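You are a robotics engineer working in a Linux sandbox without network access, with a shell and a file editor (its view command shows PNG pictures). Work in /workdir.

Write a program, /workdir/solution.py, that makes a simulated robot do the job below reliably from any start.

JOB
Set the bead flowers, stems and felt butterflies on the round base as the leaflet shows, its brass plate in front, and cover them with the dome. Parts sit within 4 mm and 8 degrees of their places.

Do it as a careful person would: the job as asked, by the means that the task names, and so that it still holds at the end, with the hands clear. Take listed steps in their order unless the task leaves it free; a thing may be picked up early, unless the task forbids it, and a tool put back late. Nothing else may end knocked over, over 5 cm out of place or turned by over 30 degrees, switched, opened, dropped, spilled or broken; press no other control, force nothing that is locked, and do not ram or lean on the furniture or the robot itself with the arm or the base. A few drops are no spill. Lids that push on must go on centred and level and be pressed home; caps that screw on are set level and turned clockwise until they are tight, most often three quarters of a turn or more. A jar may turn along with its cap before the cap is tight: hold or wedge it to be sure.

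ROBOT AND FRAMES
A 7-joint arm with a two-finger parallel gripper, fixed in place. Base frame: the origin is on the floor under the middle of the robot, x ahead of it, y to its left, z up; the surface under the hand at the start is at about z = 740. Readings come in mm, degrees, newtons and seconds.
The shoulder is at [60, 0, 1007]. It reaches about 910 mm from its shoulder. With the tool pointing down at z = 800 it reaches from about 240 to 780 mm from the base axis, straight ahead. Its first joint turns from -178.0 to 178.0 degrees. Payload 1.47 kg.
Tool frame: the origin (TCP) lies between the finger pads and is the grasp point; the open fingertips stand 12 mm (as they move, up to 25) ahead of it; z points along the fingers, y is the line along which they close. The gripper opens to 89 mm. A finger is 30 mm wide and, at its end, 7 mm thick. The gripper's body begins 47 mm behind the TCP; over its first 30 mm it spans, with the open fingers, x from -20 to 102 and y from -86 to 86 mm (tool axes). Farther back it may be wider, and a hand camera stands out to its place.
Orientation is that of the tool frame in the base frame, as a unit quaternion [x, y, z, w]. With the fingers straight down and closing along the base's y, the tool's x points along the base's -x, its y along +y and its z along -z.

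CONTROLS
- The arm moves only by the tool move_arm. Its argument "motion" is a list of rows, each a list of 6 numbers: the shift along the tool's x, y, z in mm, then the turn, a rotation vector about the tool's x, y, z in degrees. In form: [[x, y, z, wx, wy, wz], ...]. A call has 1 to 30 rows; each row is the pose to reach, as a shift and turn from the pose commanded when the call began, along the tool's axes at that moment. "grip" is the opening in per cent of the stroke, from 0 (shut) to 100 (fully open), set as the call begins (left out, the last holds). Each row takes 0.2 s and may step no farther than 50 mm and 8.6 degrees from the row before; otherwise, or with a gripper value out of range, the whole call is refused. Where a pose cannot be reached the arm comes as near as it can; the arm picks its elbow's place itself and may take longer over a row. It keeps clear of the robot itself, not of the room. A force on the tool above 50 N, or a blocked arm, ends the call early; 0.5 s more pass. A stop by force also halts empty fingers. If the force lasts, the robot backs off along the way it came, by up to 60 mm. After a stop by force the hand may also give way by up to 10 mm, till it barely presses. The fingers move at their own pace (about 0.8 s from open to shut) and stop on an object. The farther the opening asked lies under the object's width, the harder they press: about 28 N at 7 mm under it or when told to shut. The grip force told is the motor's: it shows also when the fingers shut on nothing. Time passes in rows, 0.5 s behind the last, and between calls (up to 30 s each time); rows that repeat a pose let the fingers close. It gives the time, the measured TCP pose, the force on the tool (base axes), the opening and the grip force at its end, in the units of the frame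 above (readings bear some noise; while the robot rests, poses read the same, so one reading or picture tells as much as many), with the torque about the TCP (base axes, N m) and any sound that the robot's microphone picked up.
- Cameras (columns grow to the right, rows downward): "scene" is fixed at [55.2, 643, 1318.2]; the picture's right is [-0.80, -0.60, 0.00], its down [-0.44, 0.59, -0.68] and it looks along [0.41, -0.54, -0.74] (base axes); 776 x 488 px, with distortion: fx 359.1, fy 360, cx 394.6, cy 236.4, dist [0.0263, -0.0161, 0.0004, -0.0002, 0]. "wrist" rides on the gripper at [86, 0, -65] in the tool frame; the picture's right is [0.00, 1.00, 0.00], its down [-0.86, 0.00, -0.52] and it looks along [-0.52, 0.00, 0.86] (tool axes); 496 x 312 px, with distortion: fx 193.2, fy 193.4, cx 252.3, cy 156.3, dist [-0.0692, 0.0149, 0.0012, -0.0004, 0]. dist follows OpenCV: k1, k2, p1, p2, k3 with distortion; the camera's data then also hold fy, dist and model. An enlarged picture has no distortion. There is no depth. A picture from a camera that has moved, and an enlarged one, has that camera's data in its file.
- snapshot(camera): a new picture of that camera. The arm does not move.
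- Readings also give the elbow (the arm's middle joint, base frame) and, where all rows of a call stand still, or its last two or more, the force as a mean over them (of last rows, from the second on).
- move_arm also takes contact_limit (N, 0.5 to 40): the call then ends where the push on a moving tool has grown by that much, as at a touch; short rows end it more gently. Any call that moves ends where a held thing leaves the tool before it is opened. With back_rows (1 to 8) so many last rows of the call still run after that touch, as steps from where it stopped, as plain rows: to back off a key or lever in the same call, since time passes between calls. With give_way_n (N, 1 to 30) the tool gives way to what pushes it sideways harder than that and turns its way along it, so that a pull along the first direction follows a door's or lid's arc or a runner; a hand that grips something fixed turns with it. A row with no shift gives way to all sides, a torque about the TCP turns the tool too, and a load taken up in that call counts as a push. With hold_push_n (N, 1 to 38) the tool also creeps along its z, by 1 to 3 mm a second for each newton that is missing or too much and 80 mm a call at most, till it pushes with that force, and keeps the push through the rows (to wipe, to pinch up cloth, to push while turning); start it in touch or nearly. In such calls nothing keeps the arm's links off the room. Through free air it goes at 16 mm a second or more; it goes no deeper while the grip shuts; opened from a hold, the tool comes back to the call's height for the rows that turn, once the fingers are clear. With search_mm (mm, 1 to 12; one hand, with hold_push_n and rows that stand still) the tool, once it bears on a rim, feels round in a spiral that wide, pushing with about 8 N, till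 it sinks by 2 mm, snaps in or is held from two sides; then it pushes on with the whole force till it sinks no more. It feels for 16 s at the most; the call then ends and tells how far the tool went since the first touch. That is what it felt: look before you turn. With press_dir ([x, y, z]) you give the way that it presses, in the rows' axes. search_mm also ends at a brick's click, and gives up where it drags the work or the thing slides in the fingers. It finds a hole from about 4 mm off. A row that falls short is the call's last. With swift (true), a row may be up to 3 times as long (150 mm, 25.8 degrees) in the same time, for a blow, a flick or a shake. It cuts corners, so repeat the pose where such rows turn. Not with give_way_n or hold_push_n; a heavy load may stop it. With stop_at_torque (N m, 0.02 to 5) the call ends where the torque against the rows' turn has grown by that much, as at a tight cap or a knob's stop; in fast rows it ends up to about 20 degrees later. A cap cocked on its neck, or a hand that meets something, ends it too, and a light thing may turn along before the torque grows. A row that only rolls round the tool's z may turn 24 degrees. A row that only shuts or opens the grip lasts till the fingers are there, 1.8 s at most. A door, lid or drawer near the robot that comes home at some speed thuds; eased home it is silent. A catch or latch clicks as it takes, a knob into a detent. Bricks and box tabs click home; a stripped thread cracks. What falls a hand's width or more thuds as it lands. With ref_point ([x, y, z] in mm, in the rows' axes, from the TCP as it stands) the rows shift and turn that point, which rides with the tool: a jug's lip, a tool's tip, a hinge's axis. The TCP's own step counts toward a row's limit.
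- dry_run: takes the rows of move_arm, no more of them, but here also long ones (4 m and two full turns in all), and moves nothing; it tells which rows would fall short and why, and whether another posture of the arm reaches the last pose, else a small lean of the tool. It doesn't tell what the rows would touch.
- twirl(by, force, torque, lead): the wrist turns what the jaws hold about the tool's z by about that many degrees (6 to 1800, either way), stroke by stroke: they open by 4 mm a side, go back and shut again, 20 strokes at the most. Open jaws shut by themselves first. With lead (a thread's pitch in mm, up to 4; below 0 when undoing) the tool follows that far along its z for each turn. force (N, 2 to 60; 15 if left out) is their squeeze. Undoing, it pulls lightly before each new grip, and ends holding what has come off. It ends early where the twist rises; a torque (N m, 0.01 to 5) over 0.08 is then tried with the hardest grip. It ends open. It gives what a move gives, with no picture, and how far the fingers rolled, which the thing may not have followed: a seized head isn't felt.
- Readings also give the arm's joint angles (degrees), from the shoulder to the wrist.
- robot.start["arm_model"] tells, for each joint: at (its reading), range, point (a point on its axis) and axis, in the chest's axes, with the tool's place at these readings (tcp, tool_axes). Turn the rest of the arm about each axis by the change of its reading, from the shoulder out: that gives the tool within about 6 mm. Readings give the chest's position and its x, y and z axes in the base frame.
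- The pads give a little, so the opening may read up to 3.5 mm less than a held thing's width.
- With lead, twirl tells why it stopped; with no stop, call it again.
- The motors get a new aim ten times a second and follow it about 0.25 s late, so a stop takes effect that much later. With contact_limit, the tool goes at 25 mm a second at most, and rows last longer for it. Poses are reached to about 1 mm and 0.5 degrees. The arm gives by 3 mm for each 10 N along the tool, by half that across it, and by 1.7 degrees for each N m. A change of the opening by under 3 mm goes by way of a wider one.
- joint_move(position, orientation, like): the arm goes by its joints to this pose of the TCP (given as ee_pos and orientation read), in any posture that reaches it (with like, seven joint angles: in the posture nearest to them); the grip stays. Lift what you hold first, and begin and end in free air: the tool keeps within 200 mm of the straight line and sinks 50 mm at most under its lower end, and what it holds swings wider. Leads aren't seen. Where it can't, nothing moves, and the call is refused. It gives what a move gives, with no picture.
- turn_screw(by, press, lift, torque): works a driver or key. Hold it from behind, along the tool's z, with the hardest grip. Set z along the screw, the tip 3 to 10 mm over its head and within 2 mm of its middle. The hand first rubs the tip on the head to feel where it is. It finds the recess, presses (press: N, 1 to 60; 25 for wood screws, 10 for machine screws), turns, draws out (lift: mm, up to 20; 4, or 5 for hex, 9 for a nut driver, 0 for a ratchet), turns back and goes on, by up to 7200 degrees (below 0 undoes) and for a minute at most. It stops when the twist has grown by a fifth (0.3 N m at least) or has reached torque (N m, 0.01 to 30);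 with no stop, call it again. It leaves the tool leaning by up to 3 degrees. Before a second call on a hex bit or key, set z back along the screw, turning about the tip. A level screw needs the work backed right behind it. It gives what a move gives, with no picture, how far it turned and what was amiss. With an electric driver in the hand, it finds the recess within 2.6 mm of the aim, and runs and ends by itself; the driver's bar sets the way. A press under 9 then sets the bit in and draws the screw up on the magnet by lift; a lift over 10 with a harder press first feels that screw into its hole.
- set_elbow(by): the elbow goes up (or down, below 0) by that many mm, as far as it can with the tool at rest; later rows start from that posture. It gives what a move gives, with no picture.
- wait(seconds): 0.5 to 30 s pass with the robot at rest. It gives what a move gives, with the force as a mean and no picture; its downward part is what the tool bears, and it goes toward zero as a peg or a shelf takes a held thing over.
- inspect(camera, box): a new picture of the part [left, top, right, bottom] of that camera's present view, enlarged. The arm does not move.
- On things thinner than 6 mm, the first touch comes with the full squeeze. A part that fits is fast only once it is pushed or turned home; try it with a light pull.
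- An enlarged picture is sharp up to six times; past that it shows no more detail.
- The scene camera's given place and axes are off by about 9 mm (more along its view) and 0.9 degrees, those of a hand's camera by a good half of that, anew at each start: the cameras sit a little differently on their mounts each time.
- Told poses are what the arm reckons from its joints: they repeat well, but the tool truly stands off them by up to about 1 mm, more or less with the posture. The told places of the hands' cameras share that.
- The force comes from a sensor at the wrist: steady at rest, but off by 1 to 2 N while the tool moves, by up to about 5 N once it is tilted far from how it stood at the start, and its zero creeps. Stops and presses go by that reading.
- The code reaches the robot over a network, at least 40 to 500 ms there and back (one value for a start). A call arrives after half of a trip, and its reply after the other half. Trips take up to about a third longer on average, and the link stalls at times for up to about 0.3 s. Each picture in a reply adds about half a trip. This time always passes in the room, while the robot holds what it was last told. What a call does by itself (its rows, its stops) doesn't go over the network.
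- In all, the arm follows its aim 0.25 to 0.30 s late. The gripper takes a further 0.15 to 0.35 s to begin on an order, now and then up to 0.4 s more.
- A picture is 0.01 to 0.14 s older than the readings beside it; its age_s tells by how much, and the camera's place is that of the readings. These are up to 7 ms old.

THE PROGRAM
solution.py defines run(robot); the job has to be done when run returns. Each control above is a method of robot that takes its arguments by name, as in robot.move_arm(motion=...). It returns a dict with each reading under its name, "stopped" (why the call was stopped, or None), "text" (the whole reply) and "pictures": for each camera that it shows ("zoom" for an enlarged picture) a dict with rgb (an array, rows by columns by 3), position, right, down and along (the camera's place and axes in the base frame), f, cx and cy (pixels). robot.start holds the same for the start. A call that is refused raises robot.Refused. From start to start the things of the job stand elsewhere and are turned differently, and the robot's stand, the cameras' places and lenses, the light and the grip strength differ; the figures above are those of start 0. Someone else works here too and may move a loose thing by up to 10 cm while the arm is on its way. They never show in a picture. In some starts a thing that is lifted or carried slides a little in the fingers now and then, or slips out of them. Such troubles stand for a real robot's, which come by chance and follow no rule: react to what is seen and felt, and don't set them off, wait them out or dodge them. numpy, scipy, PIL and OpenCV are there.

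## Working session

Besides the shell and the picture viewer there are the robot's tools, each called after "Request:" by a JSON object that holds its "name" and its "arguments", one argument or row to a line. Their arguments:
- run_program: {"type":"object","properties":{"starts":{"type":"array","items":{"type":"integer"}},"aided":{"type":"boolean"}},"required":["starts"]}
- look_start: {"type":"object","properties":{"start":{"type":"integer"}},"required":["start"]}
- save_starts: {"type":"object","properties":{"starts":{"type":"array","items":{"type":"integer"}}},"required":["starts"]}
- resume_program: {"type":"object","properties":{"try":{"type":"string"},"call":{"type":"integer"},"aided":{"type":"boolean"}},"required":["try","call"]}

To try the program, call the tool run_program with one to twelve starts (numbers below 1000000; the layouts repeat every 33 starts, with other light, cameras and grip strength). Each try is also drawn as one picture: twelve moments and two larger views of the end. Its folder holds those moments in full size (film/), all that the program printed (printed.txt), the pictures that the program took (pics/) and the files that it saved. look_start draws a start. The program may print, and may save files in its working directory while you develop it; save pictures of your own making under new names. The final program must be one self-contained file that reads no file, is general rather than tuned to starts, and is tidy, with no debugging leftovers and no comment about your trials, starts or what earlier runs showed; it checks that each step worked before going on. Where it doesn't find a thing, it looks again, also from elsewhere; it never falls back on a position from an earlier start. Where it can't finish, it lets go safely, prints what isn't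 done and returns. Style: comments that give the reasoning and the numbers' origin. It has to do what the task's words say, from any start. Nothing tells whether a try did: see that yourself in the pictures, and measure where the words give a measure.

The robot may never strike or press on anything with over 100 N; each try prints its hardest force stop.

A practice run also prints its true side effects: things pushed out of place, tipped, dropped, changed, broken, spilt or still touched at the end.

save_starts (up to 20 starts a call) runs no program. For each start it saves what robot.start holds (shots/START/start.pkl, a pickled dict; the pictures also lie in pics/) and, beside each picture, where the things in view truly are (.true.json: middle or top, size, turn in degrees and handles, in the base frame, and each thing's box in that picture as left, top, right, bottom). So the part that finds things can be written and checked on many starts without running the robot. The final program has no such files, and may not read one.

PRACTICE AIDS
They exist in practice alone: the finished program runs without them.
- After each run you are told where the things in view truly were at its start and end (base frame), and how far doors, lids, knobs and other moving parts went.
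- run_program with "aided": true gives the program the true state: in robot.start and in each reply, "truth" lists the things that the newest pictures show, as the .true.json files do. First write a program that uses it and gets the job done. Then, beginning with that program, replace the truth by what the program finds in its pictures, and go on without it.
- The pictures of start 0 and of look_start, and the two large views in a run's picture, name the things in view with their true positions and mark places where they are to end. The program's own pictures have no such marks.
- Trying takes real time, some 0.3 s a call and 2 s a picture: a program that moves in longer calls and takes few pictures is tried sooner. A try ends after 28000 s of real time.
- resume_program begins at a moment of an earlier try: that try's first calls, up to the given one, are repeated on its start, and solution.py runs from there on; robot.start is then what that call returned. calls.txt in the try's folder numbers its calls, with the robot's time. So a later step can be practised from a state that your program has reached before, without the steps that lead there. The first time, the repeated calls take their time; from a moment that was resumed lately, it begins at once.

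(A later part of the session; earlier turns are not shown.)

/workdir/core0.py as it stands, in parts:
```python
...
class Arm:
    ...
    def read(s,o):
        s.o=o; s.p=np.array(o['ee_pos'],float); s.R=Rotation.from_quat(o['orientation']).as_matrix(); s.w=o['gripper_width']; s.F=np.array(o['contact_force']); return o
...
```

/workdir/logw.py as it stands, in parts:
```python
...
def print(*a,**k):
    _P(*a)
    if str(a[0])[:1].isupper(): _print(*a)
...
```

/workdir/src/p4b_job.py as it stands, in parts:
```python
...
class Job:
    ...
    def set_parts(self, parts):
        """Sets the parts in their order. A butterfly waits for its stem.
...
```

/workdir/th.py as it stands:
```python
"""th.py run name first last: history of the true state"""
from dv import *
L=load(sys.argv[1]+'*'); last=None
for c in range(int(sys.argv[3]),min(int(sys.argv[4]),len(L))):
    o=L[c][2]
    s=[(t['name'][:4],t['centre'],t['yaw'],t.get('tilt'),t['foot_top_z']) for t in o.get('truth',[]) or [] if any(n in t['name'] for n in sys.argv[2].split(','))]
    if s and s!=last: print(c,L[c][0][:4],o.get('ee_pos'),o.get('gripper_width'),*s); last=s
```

```bash
cd /workdir; cp final_run044.py solution.py && cmp solution.py runs/044_start5000/solution.py && echo restored; grep "^==" runs/045_start5004/trace.txt | head -5; tail -c 1500 logw.py | head -3; grep -n "def pushes" -A48 src/p4b_job.py; grep -n "def nudge" -A24 src/p4b_job.py
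```

```text
restored
== set_part the red flower after call 27
== set_part the yellow flower after call 56
== set_part the pink flower after call 90
== turn_base  after call 120
== set_part the short stem after call 120
'load'] is None else self.parts[S['load']]
        if S.get('hold'): self.hold=Hold(*S['hold'])
Job.__init__=_jinit
428:    def pushes(self, part, room):
429-        """Shifts that take a lying part toward open ground within easy reach, on a free way; the best first."""
430-        found, body, middle = [], part.pose.at(part.body), part.pose.at(.85 * part.spot)
431-        # It may go off the base, but not off the board, nor toward the table's edge 40 mm in front of that.
432-        lowest, foremost = min(room.felt, body[:, 2].min() - 4), min(room.from_board.at(middle)[1], -140)
433-        body[:, 2] = np.maximum(body[:, 2], room.felt)  # it may tumble up over the board's low edge
434-        gap_now, headroom_now = min(room.part_gap(part, part.pose), 3), min(room.headroom(body), 0)
435-        for way in ring(1, n=24):
436-            options = []
437-            for length in range(10, 111, 10):
438-                end = middle + length * way
439-                if (room.floor(end[None])[0] < lowest or room.from_board.at(end)[1] < foremost - 1
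440-                        or room.part_gap(part, part.pose.shifted(length * way)) < gap_now - 1
441-                        or room.headroom(body + length * way) < headroom_now - 1):
442-                    break
443-                options.append((room.open_round(end) - max(norm(end[:2]) - 680, 0) - length / 10, length * way))
444-            found += ranked(options[3:])[:1] + options[2:3]
445-        return [shift for _, shift in ranked(found)]
446-
447-    def pusher(self, part, shift, room):
448-        """(price, pose) of the best pose from which the shut fingers push the part by that shift."""
449-        body, middle, way = part.pose.at(part.body), part.pose.at(.85 * part.spot), unit(shift)
450-        best, shares = (np.inf, None), (0, 1, .33, .67)
451-        for lean, turn in product((0, -15, 15, -30, 30, -45, -60), range(0, 360, 30)):
452-            axes = tool_axes(bearing(way) + turn, lean)
453-            # They go for the part's middle of weight, broadside if they can, and low enough to meet a lying stem.
454-            tip = vec(middle[:2], body[:, 2].min() + 3 + 15 * abs(axes[2, 0]))
455-            tool = Pose(tip - fingertip(0) * axes[:, 2], axes)
456-            while hand_gap(tool, 0, body) < 3:
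457-                tool = tool.shifted(-3 * way)
458-            price = abs(lean) / 30 + abs(axes[:, 0] @ way) + self.effort(tool) + strain(tool)
459-            if price < best[0]:
460-                lift = max(1.5 - min(room.hand_headroom(tool.shifted(share * shift), 0) for share in shares), 0)
461-                tool = tool.shifted(lift * UP)
462-                price += lift / 5 if lift < middle[2] - body[:, 2].min() else np.inf
463-            for share in shares:
464-                if price < best[0]:
465-                    price += room.price(tool.shifted(share * shift), 0, 30) / 4
466-            best = min(best, (price, tool), key=first)
467-        return best
468-
469-    def free_place(self):
470-        """A pose on open felt for the held part, from which it can be taken again; at the worst, as it hangs."""
471-        part, room, width = self.load, self.room(), self.hold.width
472-
473-        def outlook(option):
474-            """The price of putting down, and that of the next grip."""
475-            price = self.best_grip(part, option[1], room)[0]
476-            if price > DEAREST:
572:    def nudge(self, part, room):
573-        """Pushes a part into the open that lies too far out, or too near to other things, for any grip."""
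574-        arm, here = self.arm, part.pose.at(part.spot)
575-        # A push that left the part where it lies would fail again, and the last one that moved it must not be undone.
576-        barred = [way for start, way in part.pushed if norm(start - here) < 10]
577-        barred += [-way for start, way in part.pushed if norm(start - here) >= 10][-1:]
578-        shifts = [shift for shift in self.pushes(part, room) if all(unit(shift) @ way < .75 for way in barred)]
579-        for shift in shifts * (part.kind != 'dome'):
580-            price, tool = self.pusher(part, shift, room)
581-            if price < np.inf:
582-                break
583-        else:
584-            part.pushed.clear()
585-            raise Trouble(f'the hand has no room to take {part}')
586-        print('nudge', part, shift.round(), round(price, 1), round(tool_yaw(tool.R)), round(tool_lean(tool.R)))  # DEV
587-        part.pushed.append((here, unit(shift)))
588-        self.travel(tool.shifted(45 * UP), 0.1)
589-        if not arm.go(tool, speed=25, contact_limit=3):
590-            arm.go(tool.shifted(shift), speed=20, contact_limit=3)
591-            part.pose = part.pose.shifted(vec((arm.pose.p - tool.p)[:2], 0))
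592-            arm.move(arm.pose.shifted(-3 * unit(shift)))
593-        arm.move(arm.pose.shifted(45 * UP), speed=40)
594-
595-    def shift(self, part, views):
596-        """Puts the part down in the open, and in a better stance if it can; tells whether there was a grip for that."""
```

```bash
cd /workdir && grep -n "def prepare" -A8 src/p4b_job.py; grep -n "def work" -A8 src/p4b_job.py; cat > mkr.sh <<'EOF'
#!/bin/bash
# dev build that only sets the flowers (for resumed tries)
cd /workdir; ./mk.sh; cat >> solution.py <<'PY'
def _work(self):
    self.set_parts(self.parts[:3]); return [str(p) for p in self.parts[:3] if not p.done]
Job.work=_work
PY
EOF
chmod +x mkr.sh; ./mkr.sh; echo "045_start5004 90" > resume.txt
```

```text
939:    def prepare(self):
940-        self.find_base()
941-        self.calibrate()
942-        self.find_board()
943-        self.survey()
944-
945-    def set_parts(self, parts):
946-        """Sets the parts in their order. A butterfly waits for its stem.
947-
965:    def work(self):
966-        """Returns what is not done."""
967-        if self.board: self.prepare = lambda: None  # DEV
968-        if not any(self.attempt(self.prepare) for _ in range(3)):
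969-            return ['the whole display']
970-        self.set_parts(self.parts[:3])
971-        any(self.attempt(self.turn_base) for _ in range(3))
972-        for _ in range(5):
973-            self.set_parts(self.parts[:-1])
2241 solution.py
```

Request:
{"name": "resume_program", "arguments": {
  "try": "044_start5004",
  "call": 104,
  "aided": true
}}

```text
start 5004: the program ran to its end; ended at 441 s after 110 calls; force stops 0; side effects: none; picture: runs/046_start5004/film.png
truly, at the start (base frame, mm): round walnut base middle [414.0, 449.0, 765.0], turned -45.0 degrees; red bead flower middle [463.0, 195.0, 765.0], turned -45.0 degrees; yellow bead flower middle [509.0, 149.0, 765.0], turned -45.0 degrees; pink bead flower middle [423.0, 260.0, 765.0], turned 149.0 degrees; short brass stem middle [166.0, 491.0, 776.0], turned -45.0 degrees; orange felt butterfly middle [247.0, 693.0, 781.0], turned -45.0 degrees; medium brass stem middle [127.0, 530.0, 788.0], turned -45.0 degrees; blue felt butterfly middle [216.0, 576.0, 781.0], turned -45.0 degrees; long brass stem middle [205.0, 453.0, 800.0], turned -45.0 degrees; purple felt butterfly middle [329.0, 612.0, 781.0], turned -45.0 degrees; clear display dome middle [587.0, 283.0, 831.0], turned -45.0 degrees; grey bead board middle [378.0, 414.0, 757.0], turned -45.0 degrees
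truly, at the end (base frame, mm): round walnut base middle [414.0, 449.0, 765.0], turned -45.0 degrees; red bead flower middle [376.0, 411.0, 780.0], turned -30.0 degrees; yellow bead flower middle [403.0, 509.0, 780.0], turned 0.0 degrees; pink bead flower middle [473.0, 439.0, 780.0], turned -110.0 degrees; short brass stem middle [166.0, 491.0, 776.0], turned -45.0 degrees; orange felt butterfly middle [247.0, 693.0, 781.0], turned -45.0 degrees; medium brass stem middle [127.0, 530.0, 788.0], turned -45.0 degrees; blue felt butterfly middle [216.0, 576.0, 781.0], turned -45.0 degrees; long brass stem middle [205.0, 453.0, 800.0], turned -45.0 degrees; purple felt butterfly middle [329.0, 612.0, 781.0], turned -45.0 degrees; clear display dome middle [587.0, 283.0, 831.0], turned -45.0 degrees; grey bead board middle [378.0, 414.0, 757.0], turned -45.0 degrees; dome display leaflet middle [583.0, 616.0, 873.0], turned -45.0 degrees
Trouble: a move ended early (it fell short)
Done: all parts are set and covered.
```

```bash
cd /workdir; cp final_run044.py solution.py && echo restored; grep -v "pic$" runs/046_start5004/trace.txt | cut -c1-170 | head -120; python th.py 046_start5004 pink 0 120 | cut -c1-150
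```

```text
restored
== set_part the pink flower after call 90
  [1] move 2 t=205.7 p=[410.9, 280.2, 842.9] F=[0.2, 0.0, -0.1] w=46.8 j=[32, 7, 7, 131, -1, 42, 100] 
  [2] wait 0 t=206.8 p=[411.0, 280.3, 843.0] F=[0.1, 0.2, -0.1] w=46.8 j=[32, 7, 7, 131, -1, 42, 100] seconds=0.5 
Trouble: a move ended early (it fell short)
== recover  after call 92
  [3] move 1 t=207.8 p=[411.0, 280.3, 843.0] F=[0.2, 0.1, -0.3] w=53.3 j=[32, 7, 7, 131, -1, 42, 100] grip=59.5 
  [4] move 7 t=209.9 p=[410.8, 280.3, 883.6] F=[0.2, 0.0, -0.1] w=53.3 j=[32, 2, 7, 129, 0, 49, 99] 
== set_part the pink flower after call 94
  [5] move 11 t=213.2 p=[411.5, 279.0, 1050.3] F=[-0.1, 0.2, -0.2] w=52.8 j=[31, -6, 7, 110, 1, 76, 98] 
unfold [ 31.  -6.   7. 110.   1.  76.  98.] 116
  [6] join 0 t=214.9 p=[411.6, 279.1, 1050.1] F=[0.1, 0.3, -0.1] w=52.8 j=[31, -6, 7, 110, 1, 76, 98] 
  [7] join 0 t=215.9 p=[413.2, 280.1, 1052.5] F=[0.2, 0.4, 0.0] w=53.3 j=[31, -6, 7, 109, 1, 76, 90] 
  [8] join 0 t=217.3 p=[420.8, 286.7, 1058.5] F=[-0.1, 0.0, 0.0] w=52.8 j=[32, -4, 7, 106, 0, 78, 60] 
  [9] join 0 t=218.8 p=[427.6, 292.6, 1065.0] F=[-0.3, 0.1, -0.2] w=52.8 j=[32, -2, 6, 103, 0, 79, 30] 
  [10] join 0 t=220.2 p=[434.9, 299.4, 1069.8] F=[-0.3, 0.2, 0.3] w=52.8 j=[32, 0, 7, 100, 0, 80, 0] 
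  [11] move 17 t=224.3 p=[411.3, 280.2, 1070.3] F=[0.1, 0.1, 0.2] w=46.8 j=[29, -6, 9, 107, 1, 79, 98] grip=52.7 
  [12] move 10 t=227.0 p=[411.9, 279.1, 831.7] F=[0.0, 0.3, -0.1] w=46.8 j=[36, 8, 3, 132, -1, 40, 99] 
unseen the pink flower 0.1
  [14] move 9 t=229.7 p=[411.5, 279.7, 1050.5] F=[-0.1, 0.4, -0.1] w=46.8 j=[35, -6, 4, 110, 0, 76, 98] 
  [15] move 18 t=233.9 p=[419.0, 451.1, 1050.1] F=[-0.2, 0.1, 0.2] w=2.9 j=[40, 21, 15, 77, -5, 83, 10] grip=2.3 
candidate the pink flower [354.5 343.1 782.5] 92
  [22] move 7 t=240.1 p=[360.7, 330.4, 1049.5] F=[0.1, 0.3, 0.2] w=46.8 j=[34, -7, 13, 111, 2, 76, 1] grip=52.7 
  [23] move 9 t=242.7 p=[361.4, 331.0, 835.7] F=[0.2, 0.1, 0.2] w=46.8 j=[34, 7, 14, 132, -3, 40, 5] 
elsewhere the pink flower 0.83 [389.3 336.5 751.4] 51
  [25] move 2 t=244.9 p=[352.4, 323.4, 822.0] F=[-0.1, 0.4, 0.1] w=46.8 j=[34, 7, 14, 135, -3, 38, 6] grip=52.7 
  [27] move 25 t=250.9 p=[370.8, 345.9, 827.2] F=[0.2, 0.0, -0.2] w=46.8 j=[37, 6, 9, 140, 34, 23, 105] grip=52.7 
examine the pink flower [0.9  0.88] [389.9 337.5 752.7] 52.3 -100.6
plan the pink flower inf
nudge the pink flower [-58. -16.   0.] 4.8 -255 30
  [29] move 6 t=255.7 p=[405.4, 336.6, 841.0] F=[0.6, -0.3, -0.3] w=0.0 j=[28, 10, 8, 132, 48, 37, 72] grip=0.1 
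  [30] move 11 t=258.6 p=[405.1, 337.0, 796.1] F=[0.1, -0.1, -0.9] w=0.0 j=[31, 16, 6, 132, 55, 32, 65] contact_limit=3 
  [31] move 17 t=260.7 p=[389.1, 331.7, 797.2] F=[0.9, -0.2, 0.3] w=0.0 j=[31, 14, 7, 135, 56, 32, 64] contact_limit=3 stopped in row 8: the force on the tool changed by 
  [32] move 2 t=261.8 p=[391.0, 332.5, 795.7] F=[0.9, -0.1, 0.2] w=0.0 j=[31, 14, 7, 135, 56, 32, 63] 
  [33] move 8 t=264.1 p=[390.9, 332.4, 841.7] F=[0.5, -0.3, -0.3] w=0.0 j=[31, 7, 6, 135, 50, 37, 71] 
  [34] move 15 t=268.2 p=[329.0, 343.2, 821.9] F=[0.1, 0.0, 0.1] w=46.3 j=[43, 7, 9, 135, -2, 38, 69] grip=52.7 
  [36] move 22 t=273.6 p=[366.3, 314.2, 822.0] F=[0.1, 0.1, 0.1] w=46.3 j=[28, 8, 18, 134, -4, 38, -71] grip=52.7 
examine the pink flower [0.92 0.91] [388.9 337.6 751.4] 50.9 -102.6
plan the pink flower inf
nudge the pink flower [ 35. -35.   0.] 6.2 -75 -30
  [38] move 9 t=279.9 p=[348.3, 356.8, 840.2] F=[0.7, -0.5, -0.4] w=0.0 j=[20, 5, 24, 140, 52, 31, -105] grip=0.1 
  [39] move 11 t=282.7 p=[348.4, 356.9, 795.2] F=[0.4, -0.2, -0.2] w=0.0 j=[20, 13, 26, 139, 57, 25, -112] contact_limit=3 
  [40] move 15 t=284.9 p=[358.9, 345.3, 795.4] F=[0.3, -0.5, -0.4] w=0.0 j=[18, 13, 25, 139, 56, 26, -114] contact_limit=3 stopped in row 8: the force on the tool changed
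  [41] move 2 t=285.9 p=[357.2, 347.0, 795.3] F=[0.6, -0.2, -0.2] w=0.0 j=[19, 13, 25, 139, 56, 26, -113] 
  [42] move 8 t=288.2 p=[357.1, 347.0, 840.1] F=[0.5, -0.2, -0.4] w=0.0 j=[18, 5, 24, 139, 51, 32, -106] 
  [43] move 13 t=291.9 p=[402.9, 317.6, 822.0] F=[-0.3, 0.3, 0.1] w=46.8 j=[25, 13, 18, 128, -6, 40, -103] grip=52.7 
  [45] move 22 t=297.2 p=[356.3, 323.5, 821.8] F=[-0.1, -0.1, 0.3] w=46.8 j=[40, 8, 8, 134, -2, 38, 34] grip=52.7 
examine the pink flower [0.92 0.91] [393.7 335.1 751.4] 49.8 -101.8
plan the pink flower inf
nudge the pink flower [-95.  55.   0.] 4.9 90 15
  [47] move 20 t=306.2 p=[403.7, 318.0, 839.4] F=[0.1, -0.2, -0.2] w=0.0 j=[39, 6, 1, 136, 24, 30, 110] grip=0.1 
  [48] move 11 t=309.0 p=[403.5, 318.3, 793.9] F=[0.5, -0.5, 0.0] w=0.0 j=[38, 13, 3, 136, 28, 23, 105] contact_limit=3 
  [49] move 16 t=311.6 p=[381.7, 331.4, 795.0] F=[0.5, -1.0, 1.9] w=0.0 j=[40, 11, 4, 138, 28, 22, 109] contact_limit=3 stopped in row 10: the force on the tool changed b
  [50] move 2 t=312.6 p=[384.1, 329.2, 794.7] F=[0.4, -0.3, 2.1] w=0.0 j=[40, 12, 4, 138, 28, 22, 108] 
  [51] move 8 t=314.9 p=[384.4, 329.4, 839.2] F=[0.1, -0.3, -0.3] w=0.0 j=[40, 5, 2, 138, 23, 29, 113] 
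  [52] move 15 t=319.1 p=[327.9, 359.7, 821.4] F=[0.1, 0.0, 0.2] w=47.3 j=[44, 9, 9, 132, -2, 39, 70] grip=52.7 
  [54] move 22 t=324.4 p=[365.2, 331.3, 821.9] F=[0.1, 0.2, 0.0] w=47.3 j=[26, 10, 21, 132, -6, 39, -68] grip=52.7 
examine the pink flower [0.84 0.93] [387.8 328.  766. ] 87.2 -105.3
plan the pink flower inf
nudge the pink flower [-95.  55.   0.] 0.9 -120 0
  [56] move 11 t=330.4 p=[403.0, 312.2, 824.5] F=[-0.1, 0.0, 0.2] w=0.0 j=[29, 12, 13, 129, -4, 40, -15] grip=0.1 
  [57] move 11 t=333.3 p=[403.5, 312.1, 779.6] F=[0.0, 0.2, 0.0] w=0.0 j=[30, 18, 12, 130, -7, 33, -13] contact_limit=3 
  [58] move 16 t=337.2 p=[355.5, 339.8, 779.3] F=[0.0, 0.1, 0.1] w=0.0 j=[34, 16, 14, 133, -7, 32, -6] contact_limit=3 
  [59] move 16 t=339.8 p=[332.7, 353.5, 780.0] F=[0.1, 0.1, 0.2] w=0.0 j=[37, 15, 15, 134, -7, 32, -2] contact_limit=3 stopped in row 10: the force on the tool changed by
  [60] move 2 t=340.8 p=[335.7, 351.8, 779.8] F=[0.2, 0.0, 0.1] w=0.0 j=[36, 15, 15, 134, -7, 32, -2] 
  [61] move 8 t=343.1 p=[334.9, 352.0, 824.4] F=[0.0, 0.3, 0.0] w=0.0 j=[35, 9, 17, 133, -4, 39, -5] 
  [62] move 4 t=344.9 p=[279.5, 352.6, 821.8] F=[-0.2, 0.0, 0.2] w=46.3 j=[38, 4, 20, 139, -2, 37, 0] grip=52.7 
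elsewhere the pink flower 0.73 [299.4 353.2 753.6] 57
  [64] move 2 t=347.2 p=[299.1, 347.8, 821.4] F=[-0.3, 0.1, 0.2] w=46.3 j=[37, 5, 18, 138, -3, 37, -3] grip=52.7 
  [66] move 22 t=352.5 p=[304.9, 395.0, 822.1] F=[0.0, 0.0, 0.2] w=46.3 j=[50, 12, 8, 129, -3, 40, 136] grip=52.7 
examine the pink flower [0.71 0.69] [309.2 365.3 781.7] 179.1 -12.4
plan the pink flower inf
grip the pink flower 30.8 yaw 78 lean 12 own -167 [-0.   0.  19.9]
  [68] move 8 t=359.7 p=[308.5, 361.0, 819.1] F=[0.3, -0.1, 0.0] w=46.3 j=[47, 3, 7, 145, 11, 21, 147] grip=52.7 
  [69] move 11 t=362.5 p=[308.1, 361.1, 779.2] F=[0.3, 0.1, 0.2] w=46.3 j=[47, 10, 8, 145, 13, 14, 145] contact_limit=4 
beside the pink flower 0.78 [-0.17  0.19  0.06] 179.5
  [71] move 2 t=363.8 p=[308.2, 360.9, 779.3] F=[0.1, 0.0, -0.2] w=46.3 j=[46, 10, 9, 145, 15, 13, 144] contact_limit=4 
  [72] move 1 t=365.3 p=[308.2, 361.0, 779.3] F=[0.1, 0.1, 0.0] w=30.7 j=[46, 10, 9, 145, 15, 13, 144] grip=0.0 
  [73] move 7 t=367.4 p=[307.7, 361.0, 801.1] F=[0.3, -0.2, -0.4] w=30.7 j=[47, 6, 8, 145, 14, 17, 145] 
put down the pink flower [110. 627. 772.] 107 1.3
  [74] move 5 t=371.6 p=[308.4, 360.2, 897.8] F=[0.1, -0.1, -0.1] w=30.7 j=[46, -8, 8, 141, 11, 35, 148] 
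  [75] move 26 t=377.5 p=[112.9, 626.0, 897.2] F=[-1.0, 0.5, 0.1] w=30.7 j=[99, 59, 11, 53, -60, 103, 125] 
  [76] move 5 t=379.1 p=[114.0, 626.0, 804.7] F=[-0.9, 0.3, 0.3] w=30.7 j=[99, 68, 10, 52, -60, 98, 130] 
  [77] move 16 t=383.0 p=[113.7, 626.3, 777.5] F=[-1.2, 0.5, 0.4] w=30.7 j=[99, 71, 9, 50, -59, 97, 131] contact_limit=2 
  [78] move 1 t=384.1 p=[113.7, 626.3, 777.6] F=[-1.1, 0.4, 0.5] w=34.8 j=[99, 71, 9, 50, -59, 97, 131] grip=38.5 
  [79] move 1 t=385.3 p=[113.8, 626.3, 777.6] F=[-1.2, 0.5, 0.6] w=40.8 j=[99, 71, 9, 50, -59, 97, 131] grip=45.8 
  [80] move 6 t=387.2 p=[113.9, 626.0, 802.4] F=[-1.3, 0.3, 0.1] w=40.8 j=[99, 68, 9, 52, -59, 98, 130] 
  [81] move 16 t=391.4 p=[115.2, 639.5, 821.8] F=[0.0, 0.1, 0.2] w=46.8 j=[63, 47, 32, 80, -26, 61, 145] grip=52.7 
  [83] set_ 0 t=392.9 p=[115.1, 639.5, 821.6] F=[0.1, -0.1, 0.1] w=46.8 j=[67, 45, 26, 80, -21, 59, 142] by=300 
  [84] move 22 t=398.0 p=[133.2, 596.7, 821.8] F=[0.3, 0.2, 0.2] w=46.8 j=[45, 46, 50, 92, -39, 60, 16] grip=52.7 
examine the pink flower [0.96 0.94] [ 99.6 624.1 752.1] 53.7 88.7
plan the pink flower 4.1
grip the pink flower 30.8 yaw -6 lean -36 own 18 [-0.  -0.  19.9]
  [86] set_ 0 t=401.1 p=[133.3, 596.5, 821.3] F=[0.1, 0.1, 0.1] w=46.8 j=[73, 35, 12, 94, -9, 52, -2] by=300 
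  [87] move 20 t=405.8 p=[128.9, 620.4, 812.8] F=[1.0, 0.4, 0.0] w=46.8 j=[40, 57, 48, 82, -4, 59, -98] grip=52.7 
  [88] move 9 t=408.3 p=[129.0, 620.7, 782.1] F=[0.8, 0.4, 0.0] w=46.8 j=[41, 60, 46, 82, -5, 57, -99] contact_limit=4 
beside the pink flower 0.89 [-0.22  0.18  0.35] 53.6
  [90] move 2 t=409.6 p=[128.8, 620.8, 782.3] F=[1.0, 0.3, 0.1] w=46.8 j=[40, 60, 47, 83, -4, 56, -100] contact_limit=4 
  [91] move 1 t=411.1 p=[128.9, 620.5, 781.8] F=[0.9, 0.3, -0.1] w=29.9 j=[40, 60, 47, 83, -4, 56, -100] grip=0.0 
  [92] move 7 t=413.1 p=[129.0, 620.2, 803.9] F=[0.9, 0.4, -0.2] w=29.9 j=[39, 58, 48, 83, -4, 57, -99] 
  [93] set_ 0 t=414.8 p=[129.7, 620.8, 804.1] F=[1.0, 0.4, -0.3] w=29.9 j=[66, 46, 10, 82, 32, 63, -118] by=300 
  [94] move 4 t=416.5 p=[129.6, 620.1, 852.2] F=[1.1, 0.5, -0.4] w=29.9 j=[65, 42, 10, 81, 31, 67, -115] 
  [95] move 15 t=420.1 p=[469.1, 437.9, 851.4] F=[-0.3, 0.3, 0.1] w=29.9 j=[66, 27, -17, 106, -12, 39, -115] 
held the pink flower 0.75 moved [ 0.2   0.63 -0.43] rot [ 0.7 -0.3 -0. ]
base 0.89 0.9 [-0.2 -0.1  0. ] -0.2
  [98] move 2 t=421.7 p=[468.3, 438.4, 844.8] F=[-0.2, 0.5, 0.3] w=29.9 j=[65, 28, -16, 106, -11, 39, -116] 
held the pink flower 0.75 moved [ 0.12  0.14 -0.01] rot [ 0.2 -0.1 -0. ]
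hole pink 1.69 [-0.56  0.29  0.  ]
  [100] move 5 t=423.6 p=[467.6, 438.7, 826.2] F=[-0.2, 0.2, 0.3] w=29.9 j=[65, 30, -16, 106, -11, 37, -115] 
  [101] move 8 t=425.8 p=[467.8, 438.8, 818.0] F=[-0.4, 0.0, 0.2] w=29.9 j=[65, 30, -16, 106, -11, 36, -115] contact_limit=6 
enter the pink flower 0 5.0 [-0.4  0.   0.2]
  [102] move 6 t=427.8 p=[467.8, 439.0, 809.8] F=[-0.5, 0.2, 0.3] w=29.9 j=[65, 31, -16, 106, -11, 35, -114] contact_limit=6 
seat the pink flower [0.   0.   3.19] [-0.5  0.2  0.3]
  [103] move 1 t=429.4 p=[467.8, 438.9, 809.7] F=[-0.6, 0.1, 0.5] w=33.3 j=[65, 31, -16, 106, -11, 35, -114] grip=37.6 
  [104] move 1 t=430.7 p=[467.8, 438.9, 809.7] F=[-0.4, 0.2, 0.5] w=40.0 j=[65, 31, -16, 106, -11, 35, -114] grip=44.9 
  [105] move 6 t=432.5 p=[467.5, 439.1, 835.5] F=[-0.2, 0.0, 0.3] w=40.0 j=[65, 29, -15, 106, -12, 38, -115] 
  [106] move 6 t=434.9 p=[497.6, 432.3, 848.3] F=[0.3, 0.3, 0.1] w=47.3 j=[53, 35, -10, 89, 7, 57, -125] grip=52.7 
  [108] move 22 t=440.2 p=[452.4, 425.4, 848.0] F=[-0.1, 0.3, 0.1] w=47.3 j=[76, 33, -34, 99, 22, 56, 3] grip=52.7 
examine the pink flower [0.88 0.93] [473.9 437.8 766.8] 0.0 -0.0
base 0.93 0.95 [-0.2 -0.3  0. ] -0.3
check the pink flower 0.45 [-0.2 -0.4  1.8] [ 0. -0. -0.]
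0 star [411.0, 280.5, 831.5] 46.8 ('pink', [377.0, 341.0, 761.0], -74.0, 55, [734.0, 788.0])
31 move [389.1, 331.7, 797.2] 0.0 ('pink', [376.0, 341.0, 761.0], -78.0, 60, [735.0, 788.0])
32 move [391.0, 332.5, 795.7] 0.0 ('pink', [377.0, 341.0, 760.0], -73.0, 56, [734.0, 787.0])
40 move [358.9, 345.3, 795.4] 0.0 ('pink', [382.0, 339.0, 760.0], -74.0, 56, [734.0, 787.0])
49 move [381.7, 331.4, 795.0] 0.0 ('pink', [375.0, 341.0, 765.0], -101.0, 87, [742.0, 787.0])
50 move [384.1, 329.2, 794.7] 0.0 ('pink', [376.0, 340.0, 764.0], -95.0, 81, [740.0, 788.0])
51 move [384.4, 329.4, 839.2] 0.0 ('pink', [372.0, 333.0, 766.0], -103.0, 90, [747.0, 784.0])
58 move [355.5, 339.8, 779.3] 0.0 ('pink', [323.0, 359.0, 765.0], -168.0, 180, [750.0, 781.0])
59 move [332.7, 353.5, 780.0] 0.0 ('pink', [309.0, 366.0, 765.0], -168.0, 180, [750.0, 781.0])
72 move [308.2, 361.0, 779.3] 30.7 ('pink', [309.0, 366.0, 766.0], -168.0, 179, [750.0, 781.0])
73 move [307.7, 361.0, 801.1] 30.7 ('pink', [309.0, 366.0, 787.0], -168.0, 179, [772.0, 803.0])
74 move [308.4, 360.2, 897.8] 30.7 ('pink', [309.0, 365.0, 884.0], -168.0, 179, [868.0, 900.0])
75 move [112.9, 626.0, 897.2] 30.7 ('pink', [124.0, 624.0, 888.0], -94.0, 107, [864.0, 913.0])
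76 move [114.0, 626.0, 804.7] 30.7 ('pink', [125.0, 624.0, 796.0], -94.0, 107, [772.0, 820.0])
77 move [113.7, 626.3, 777.5] 30.7 ('pink', [125.0, 624.0, 769.0], -94.0, 107, [745.0, 793.0])
78 move [113.7, 626.3, 777.6] 34.8 ('pink', [115.0, 623.0, 763.0], -104.0, 71, [740.0, 786.0])
79 move [113.8, 626.3, 777.6] 40.8 ('pink', [111.0, 624.0, 761.0], -107.0, 55, [736.0, 785.0])
91 move [128.9, 620.5, 781.8] 29.9 ('pink', [111.0, 624.0, 761.0], -107.0, 56, [736.0, 785.0])
92 move [129.0, 620.2, 803.9] 29.9 ('pink', [111.0, 624.0, 783.0], -107.0, 56, [758.0, 807.0])
93 set_ [129.7, 620.8, 804.1] 29.9 ('pink', [111.0, 624.0, 783.0], -106.0, 56, [758.0, 807.0])
94 move [129.6, 620.1, 852.2] 29.9 ('pink', [111.0, 623.0, 831.0], -106.0, 56, [806.0, 855.0])
95 move [469.1, 437.9, 851.4] 29.9 ('pink', [476.0, 438.0, 824.0], -111.0, 2, [807.0, 840.0])
98 move [468.3, 438.4, 844.8] 29.9 ('pink', [475.0, 439.0, 817.0], -111.0, 3, [801.0, 834.0])
99 insp None None ('pink', [475.0, 439.0, 817.0], -111.0, 3, [800.0, 833.0])
100 move [467.6, 438.7, 826.2] 29.9 ('pink', [474.0, 439.0, 798.0], -111.0, 3, [782.0, 815.0])
101 move [467.8, 438.8, 818.0] 29.9 ('pink', [474.0, 439.0, 790.0], -111.0, 3, [774.0, 807.0])
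102 move [467.8, 439.0, 809.8] 29.9 ('pink', [474.0, 439.0, 782.0], -111.0, 3, [766.0, 799.0])
103 move [467.8, 438.9, 809.7] 33.3 ('pink', [473.0, 439.0, 780.0], -110.0, 0, [764.0, 795.0])
```

```bash
cd /workdir && cmp solution.py final_run044.py && echo SAME && wc -l solution.py && python3 -c "import ast;ast.parse(open('solution.py').read());print('ok')" && grep -nE "open\(|pickle|np\.load|imread|truth|DEV|start [0-9]|trial" solution.py | head; ls -d tries/* 2>/dev/null | tail -20; ls
```

```text
SAME
2102 solution.py
ok
arm.pkl
bad1.pkl
bad2.pkl
cal.pkl
cal0.py
core0.py
dv.py
e1.py
e2.py
e3.py
e4.py
ed.py
exp1.py
final.py
final.sh
final_run033.py
final_run044.py
gains.pkl
keep_final.py
lib0.py
logw.py
m.png
m2.png
m3.png
m_36.png
m_46.png
meas.py
mk.sh
mkr.sh
mont.py
o1.txt
o2.txt
pics
resume.txt
runs
shots
solution.py
solution_dev_backup.py
src
src_v1
src_v2
src_v3
src_v4
src_v5
src_v5pre
src_v6
src_v7
src_v8
start0
t1.py
t10.py
t11.py
t12.py
t13.py
t14.py
t15.py
t16.py
t17.py
t18.py
t19.py
t2.py
t20.py
t21.py
t22.py
t23.py
t24.py
t25.py
t26.py
t27.py
t3.py
t30.py
t31.py
t32.py
t33.py
t34.py
t35.py
t36.py
t37.py
t38.py
t39.py
t4.py
t40.py
t41.py
t42.py
t43.py
t44.py
t45.py
t46.py
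t47.py
t48.py
t49.py
t5.py
t50.py
t51.py
t52.py
t53.py
t54.py
t6.py
t7.py
t8.py
t9.py
tab.py
tf.py
tg.py
th.py
tour.py
tr.sh
ts.sh
vf.py
```

```bash
cd /workdir && ls runs | tail -20; for d in runs/044_*; do if [ -d "$d" ]; then echo "=== $d"; cat $d/printed.txt | cut -c1-200 | tail -25; fi; done
```

```text
043_start33
043_start37
043_start41
043_start47
043_start51
043_start64
043_start9
044_start5000
044_start5001
044_start5002
044_start5003
044_start5004
044_start5005
044_start5006
044_start5007
044_start5008
044_start5009
044_start5010
045_start5004
046_start5004
=== runs/044_start5000
Done: all parts are set and covered.
=== runs/044_start5001
Done: all parts are set and covered.
=== runs/044_start5002
Done: all parts are set and covered.
=== runs/044_start5003
Trouble: a move ended early (stopped in row 2: the held thing left the tool; the commanded pose is now the measured one)
Done: all parts are set and covered.
=== runs/044_start5004
Trouble: the pink flower is not between the fingers
Trouble: the hand has no room to take the pink flower
Trouble: the hand has no room to take the pink flower
Trouble: the hand has no room to take the pink flower
Done: all parts are set and covered.
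=== runs/044_start5005
Done: all parts are set and covered.
=== runs/044_start5006
Done: all parts are set and covered.
=== runs/044_start5007
Done: all parts are set and covered.
=== runs/044_start5008
Trouble: a move ended early (stopped in row 14: the held thing left the tool; the commanded pose is now the measured one)
Done: all parts are set and covered.
=== runs/044_start5009
Trouble: a move ended early (stopped in row 14: the held thing left the tool; the commanded pose is now the measured one)
Done: all parts are set and covered.
=== runs/044_start5010
Done: all parts are set and covered.
```

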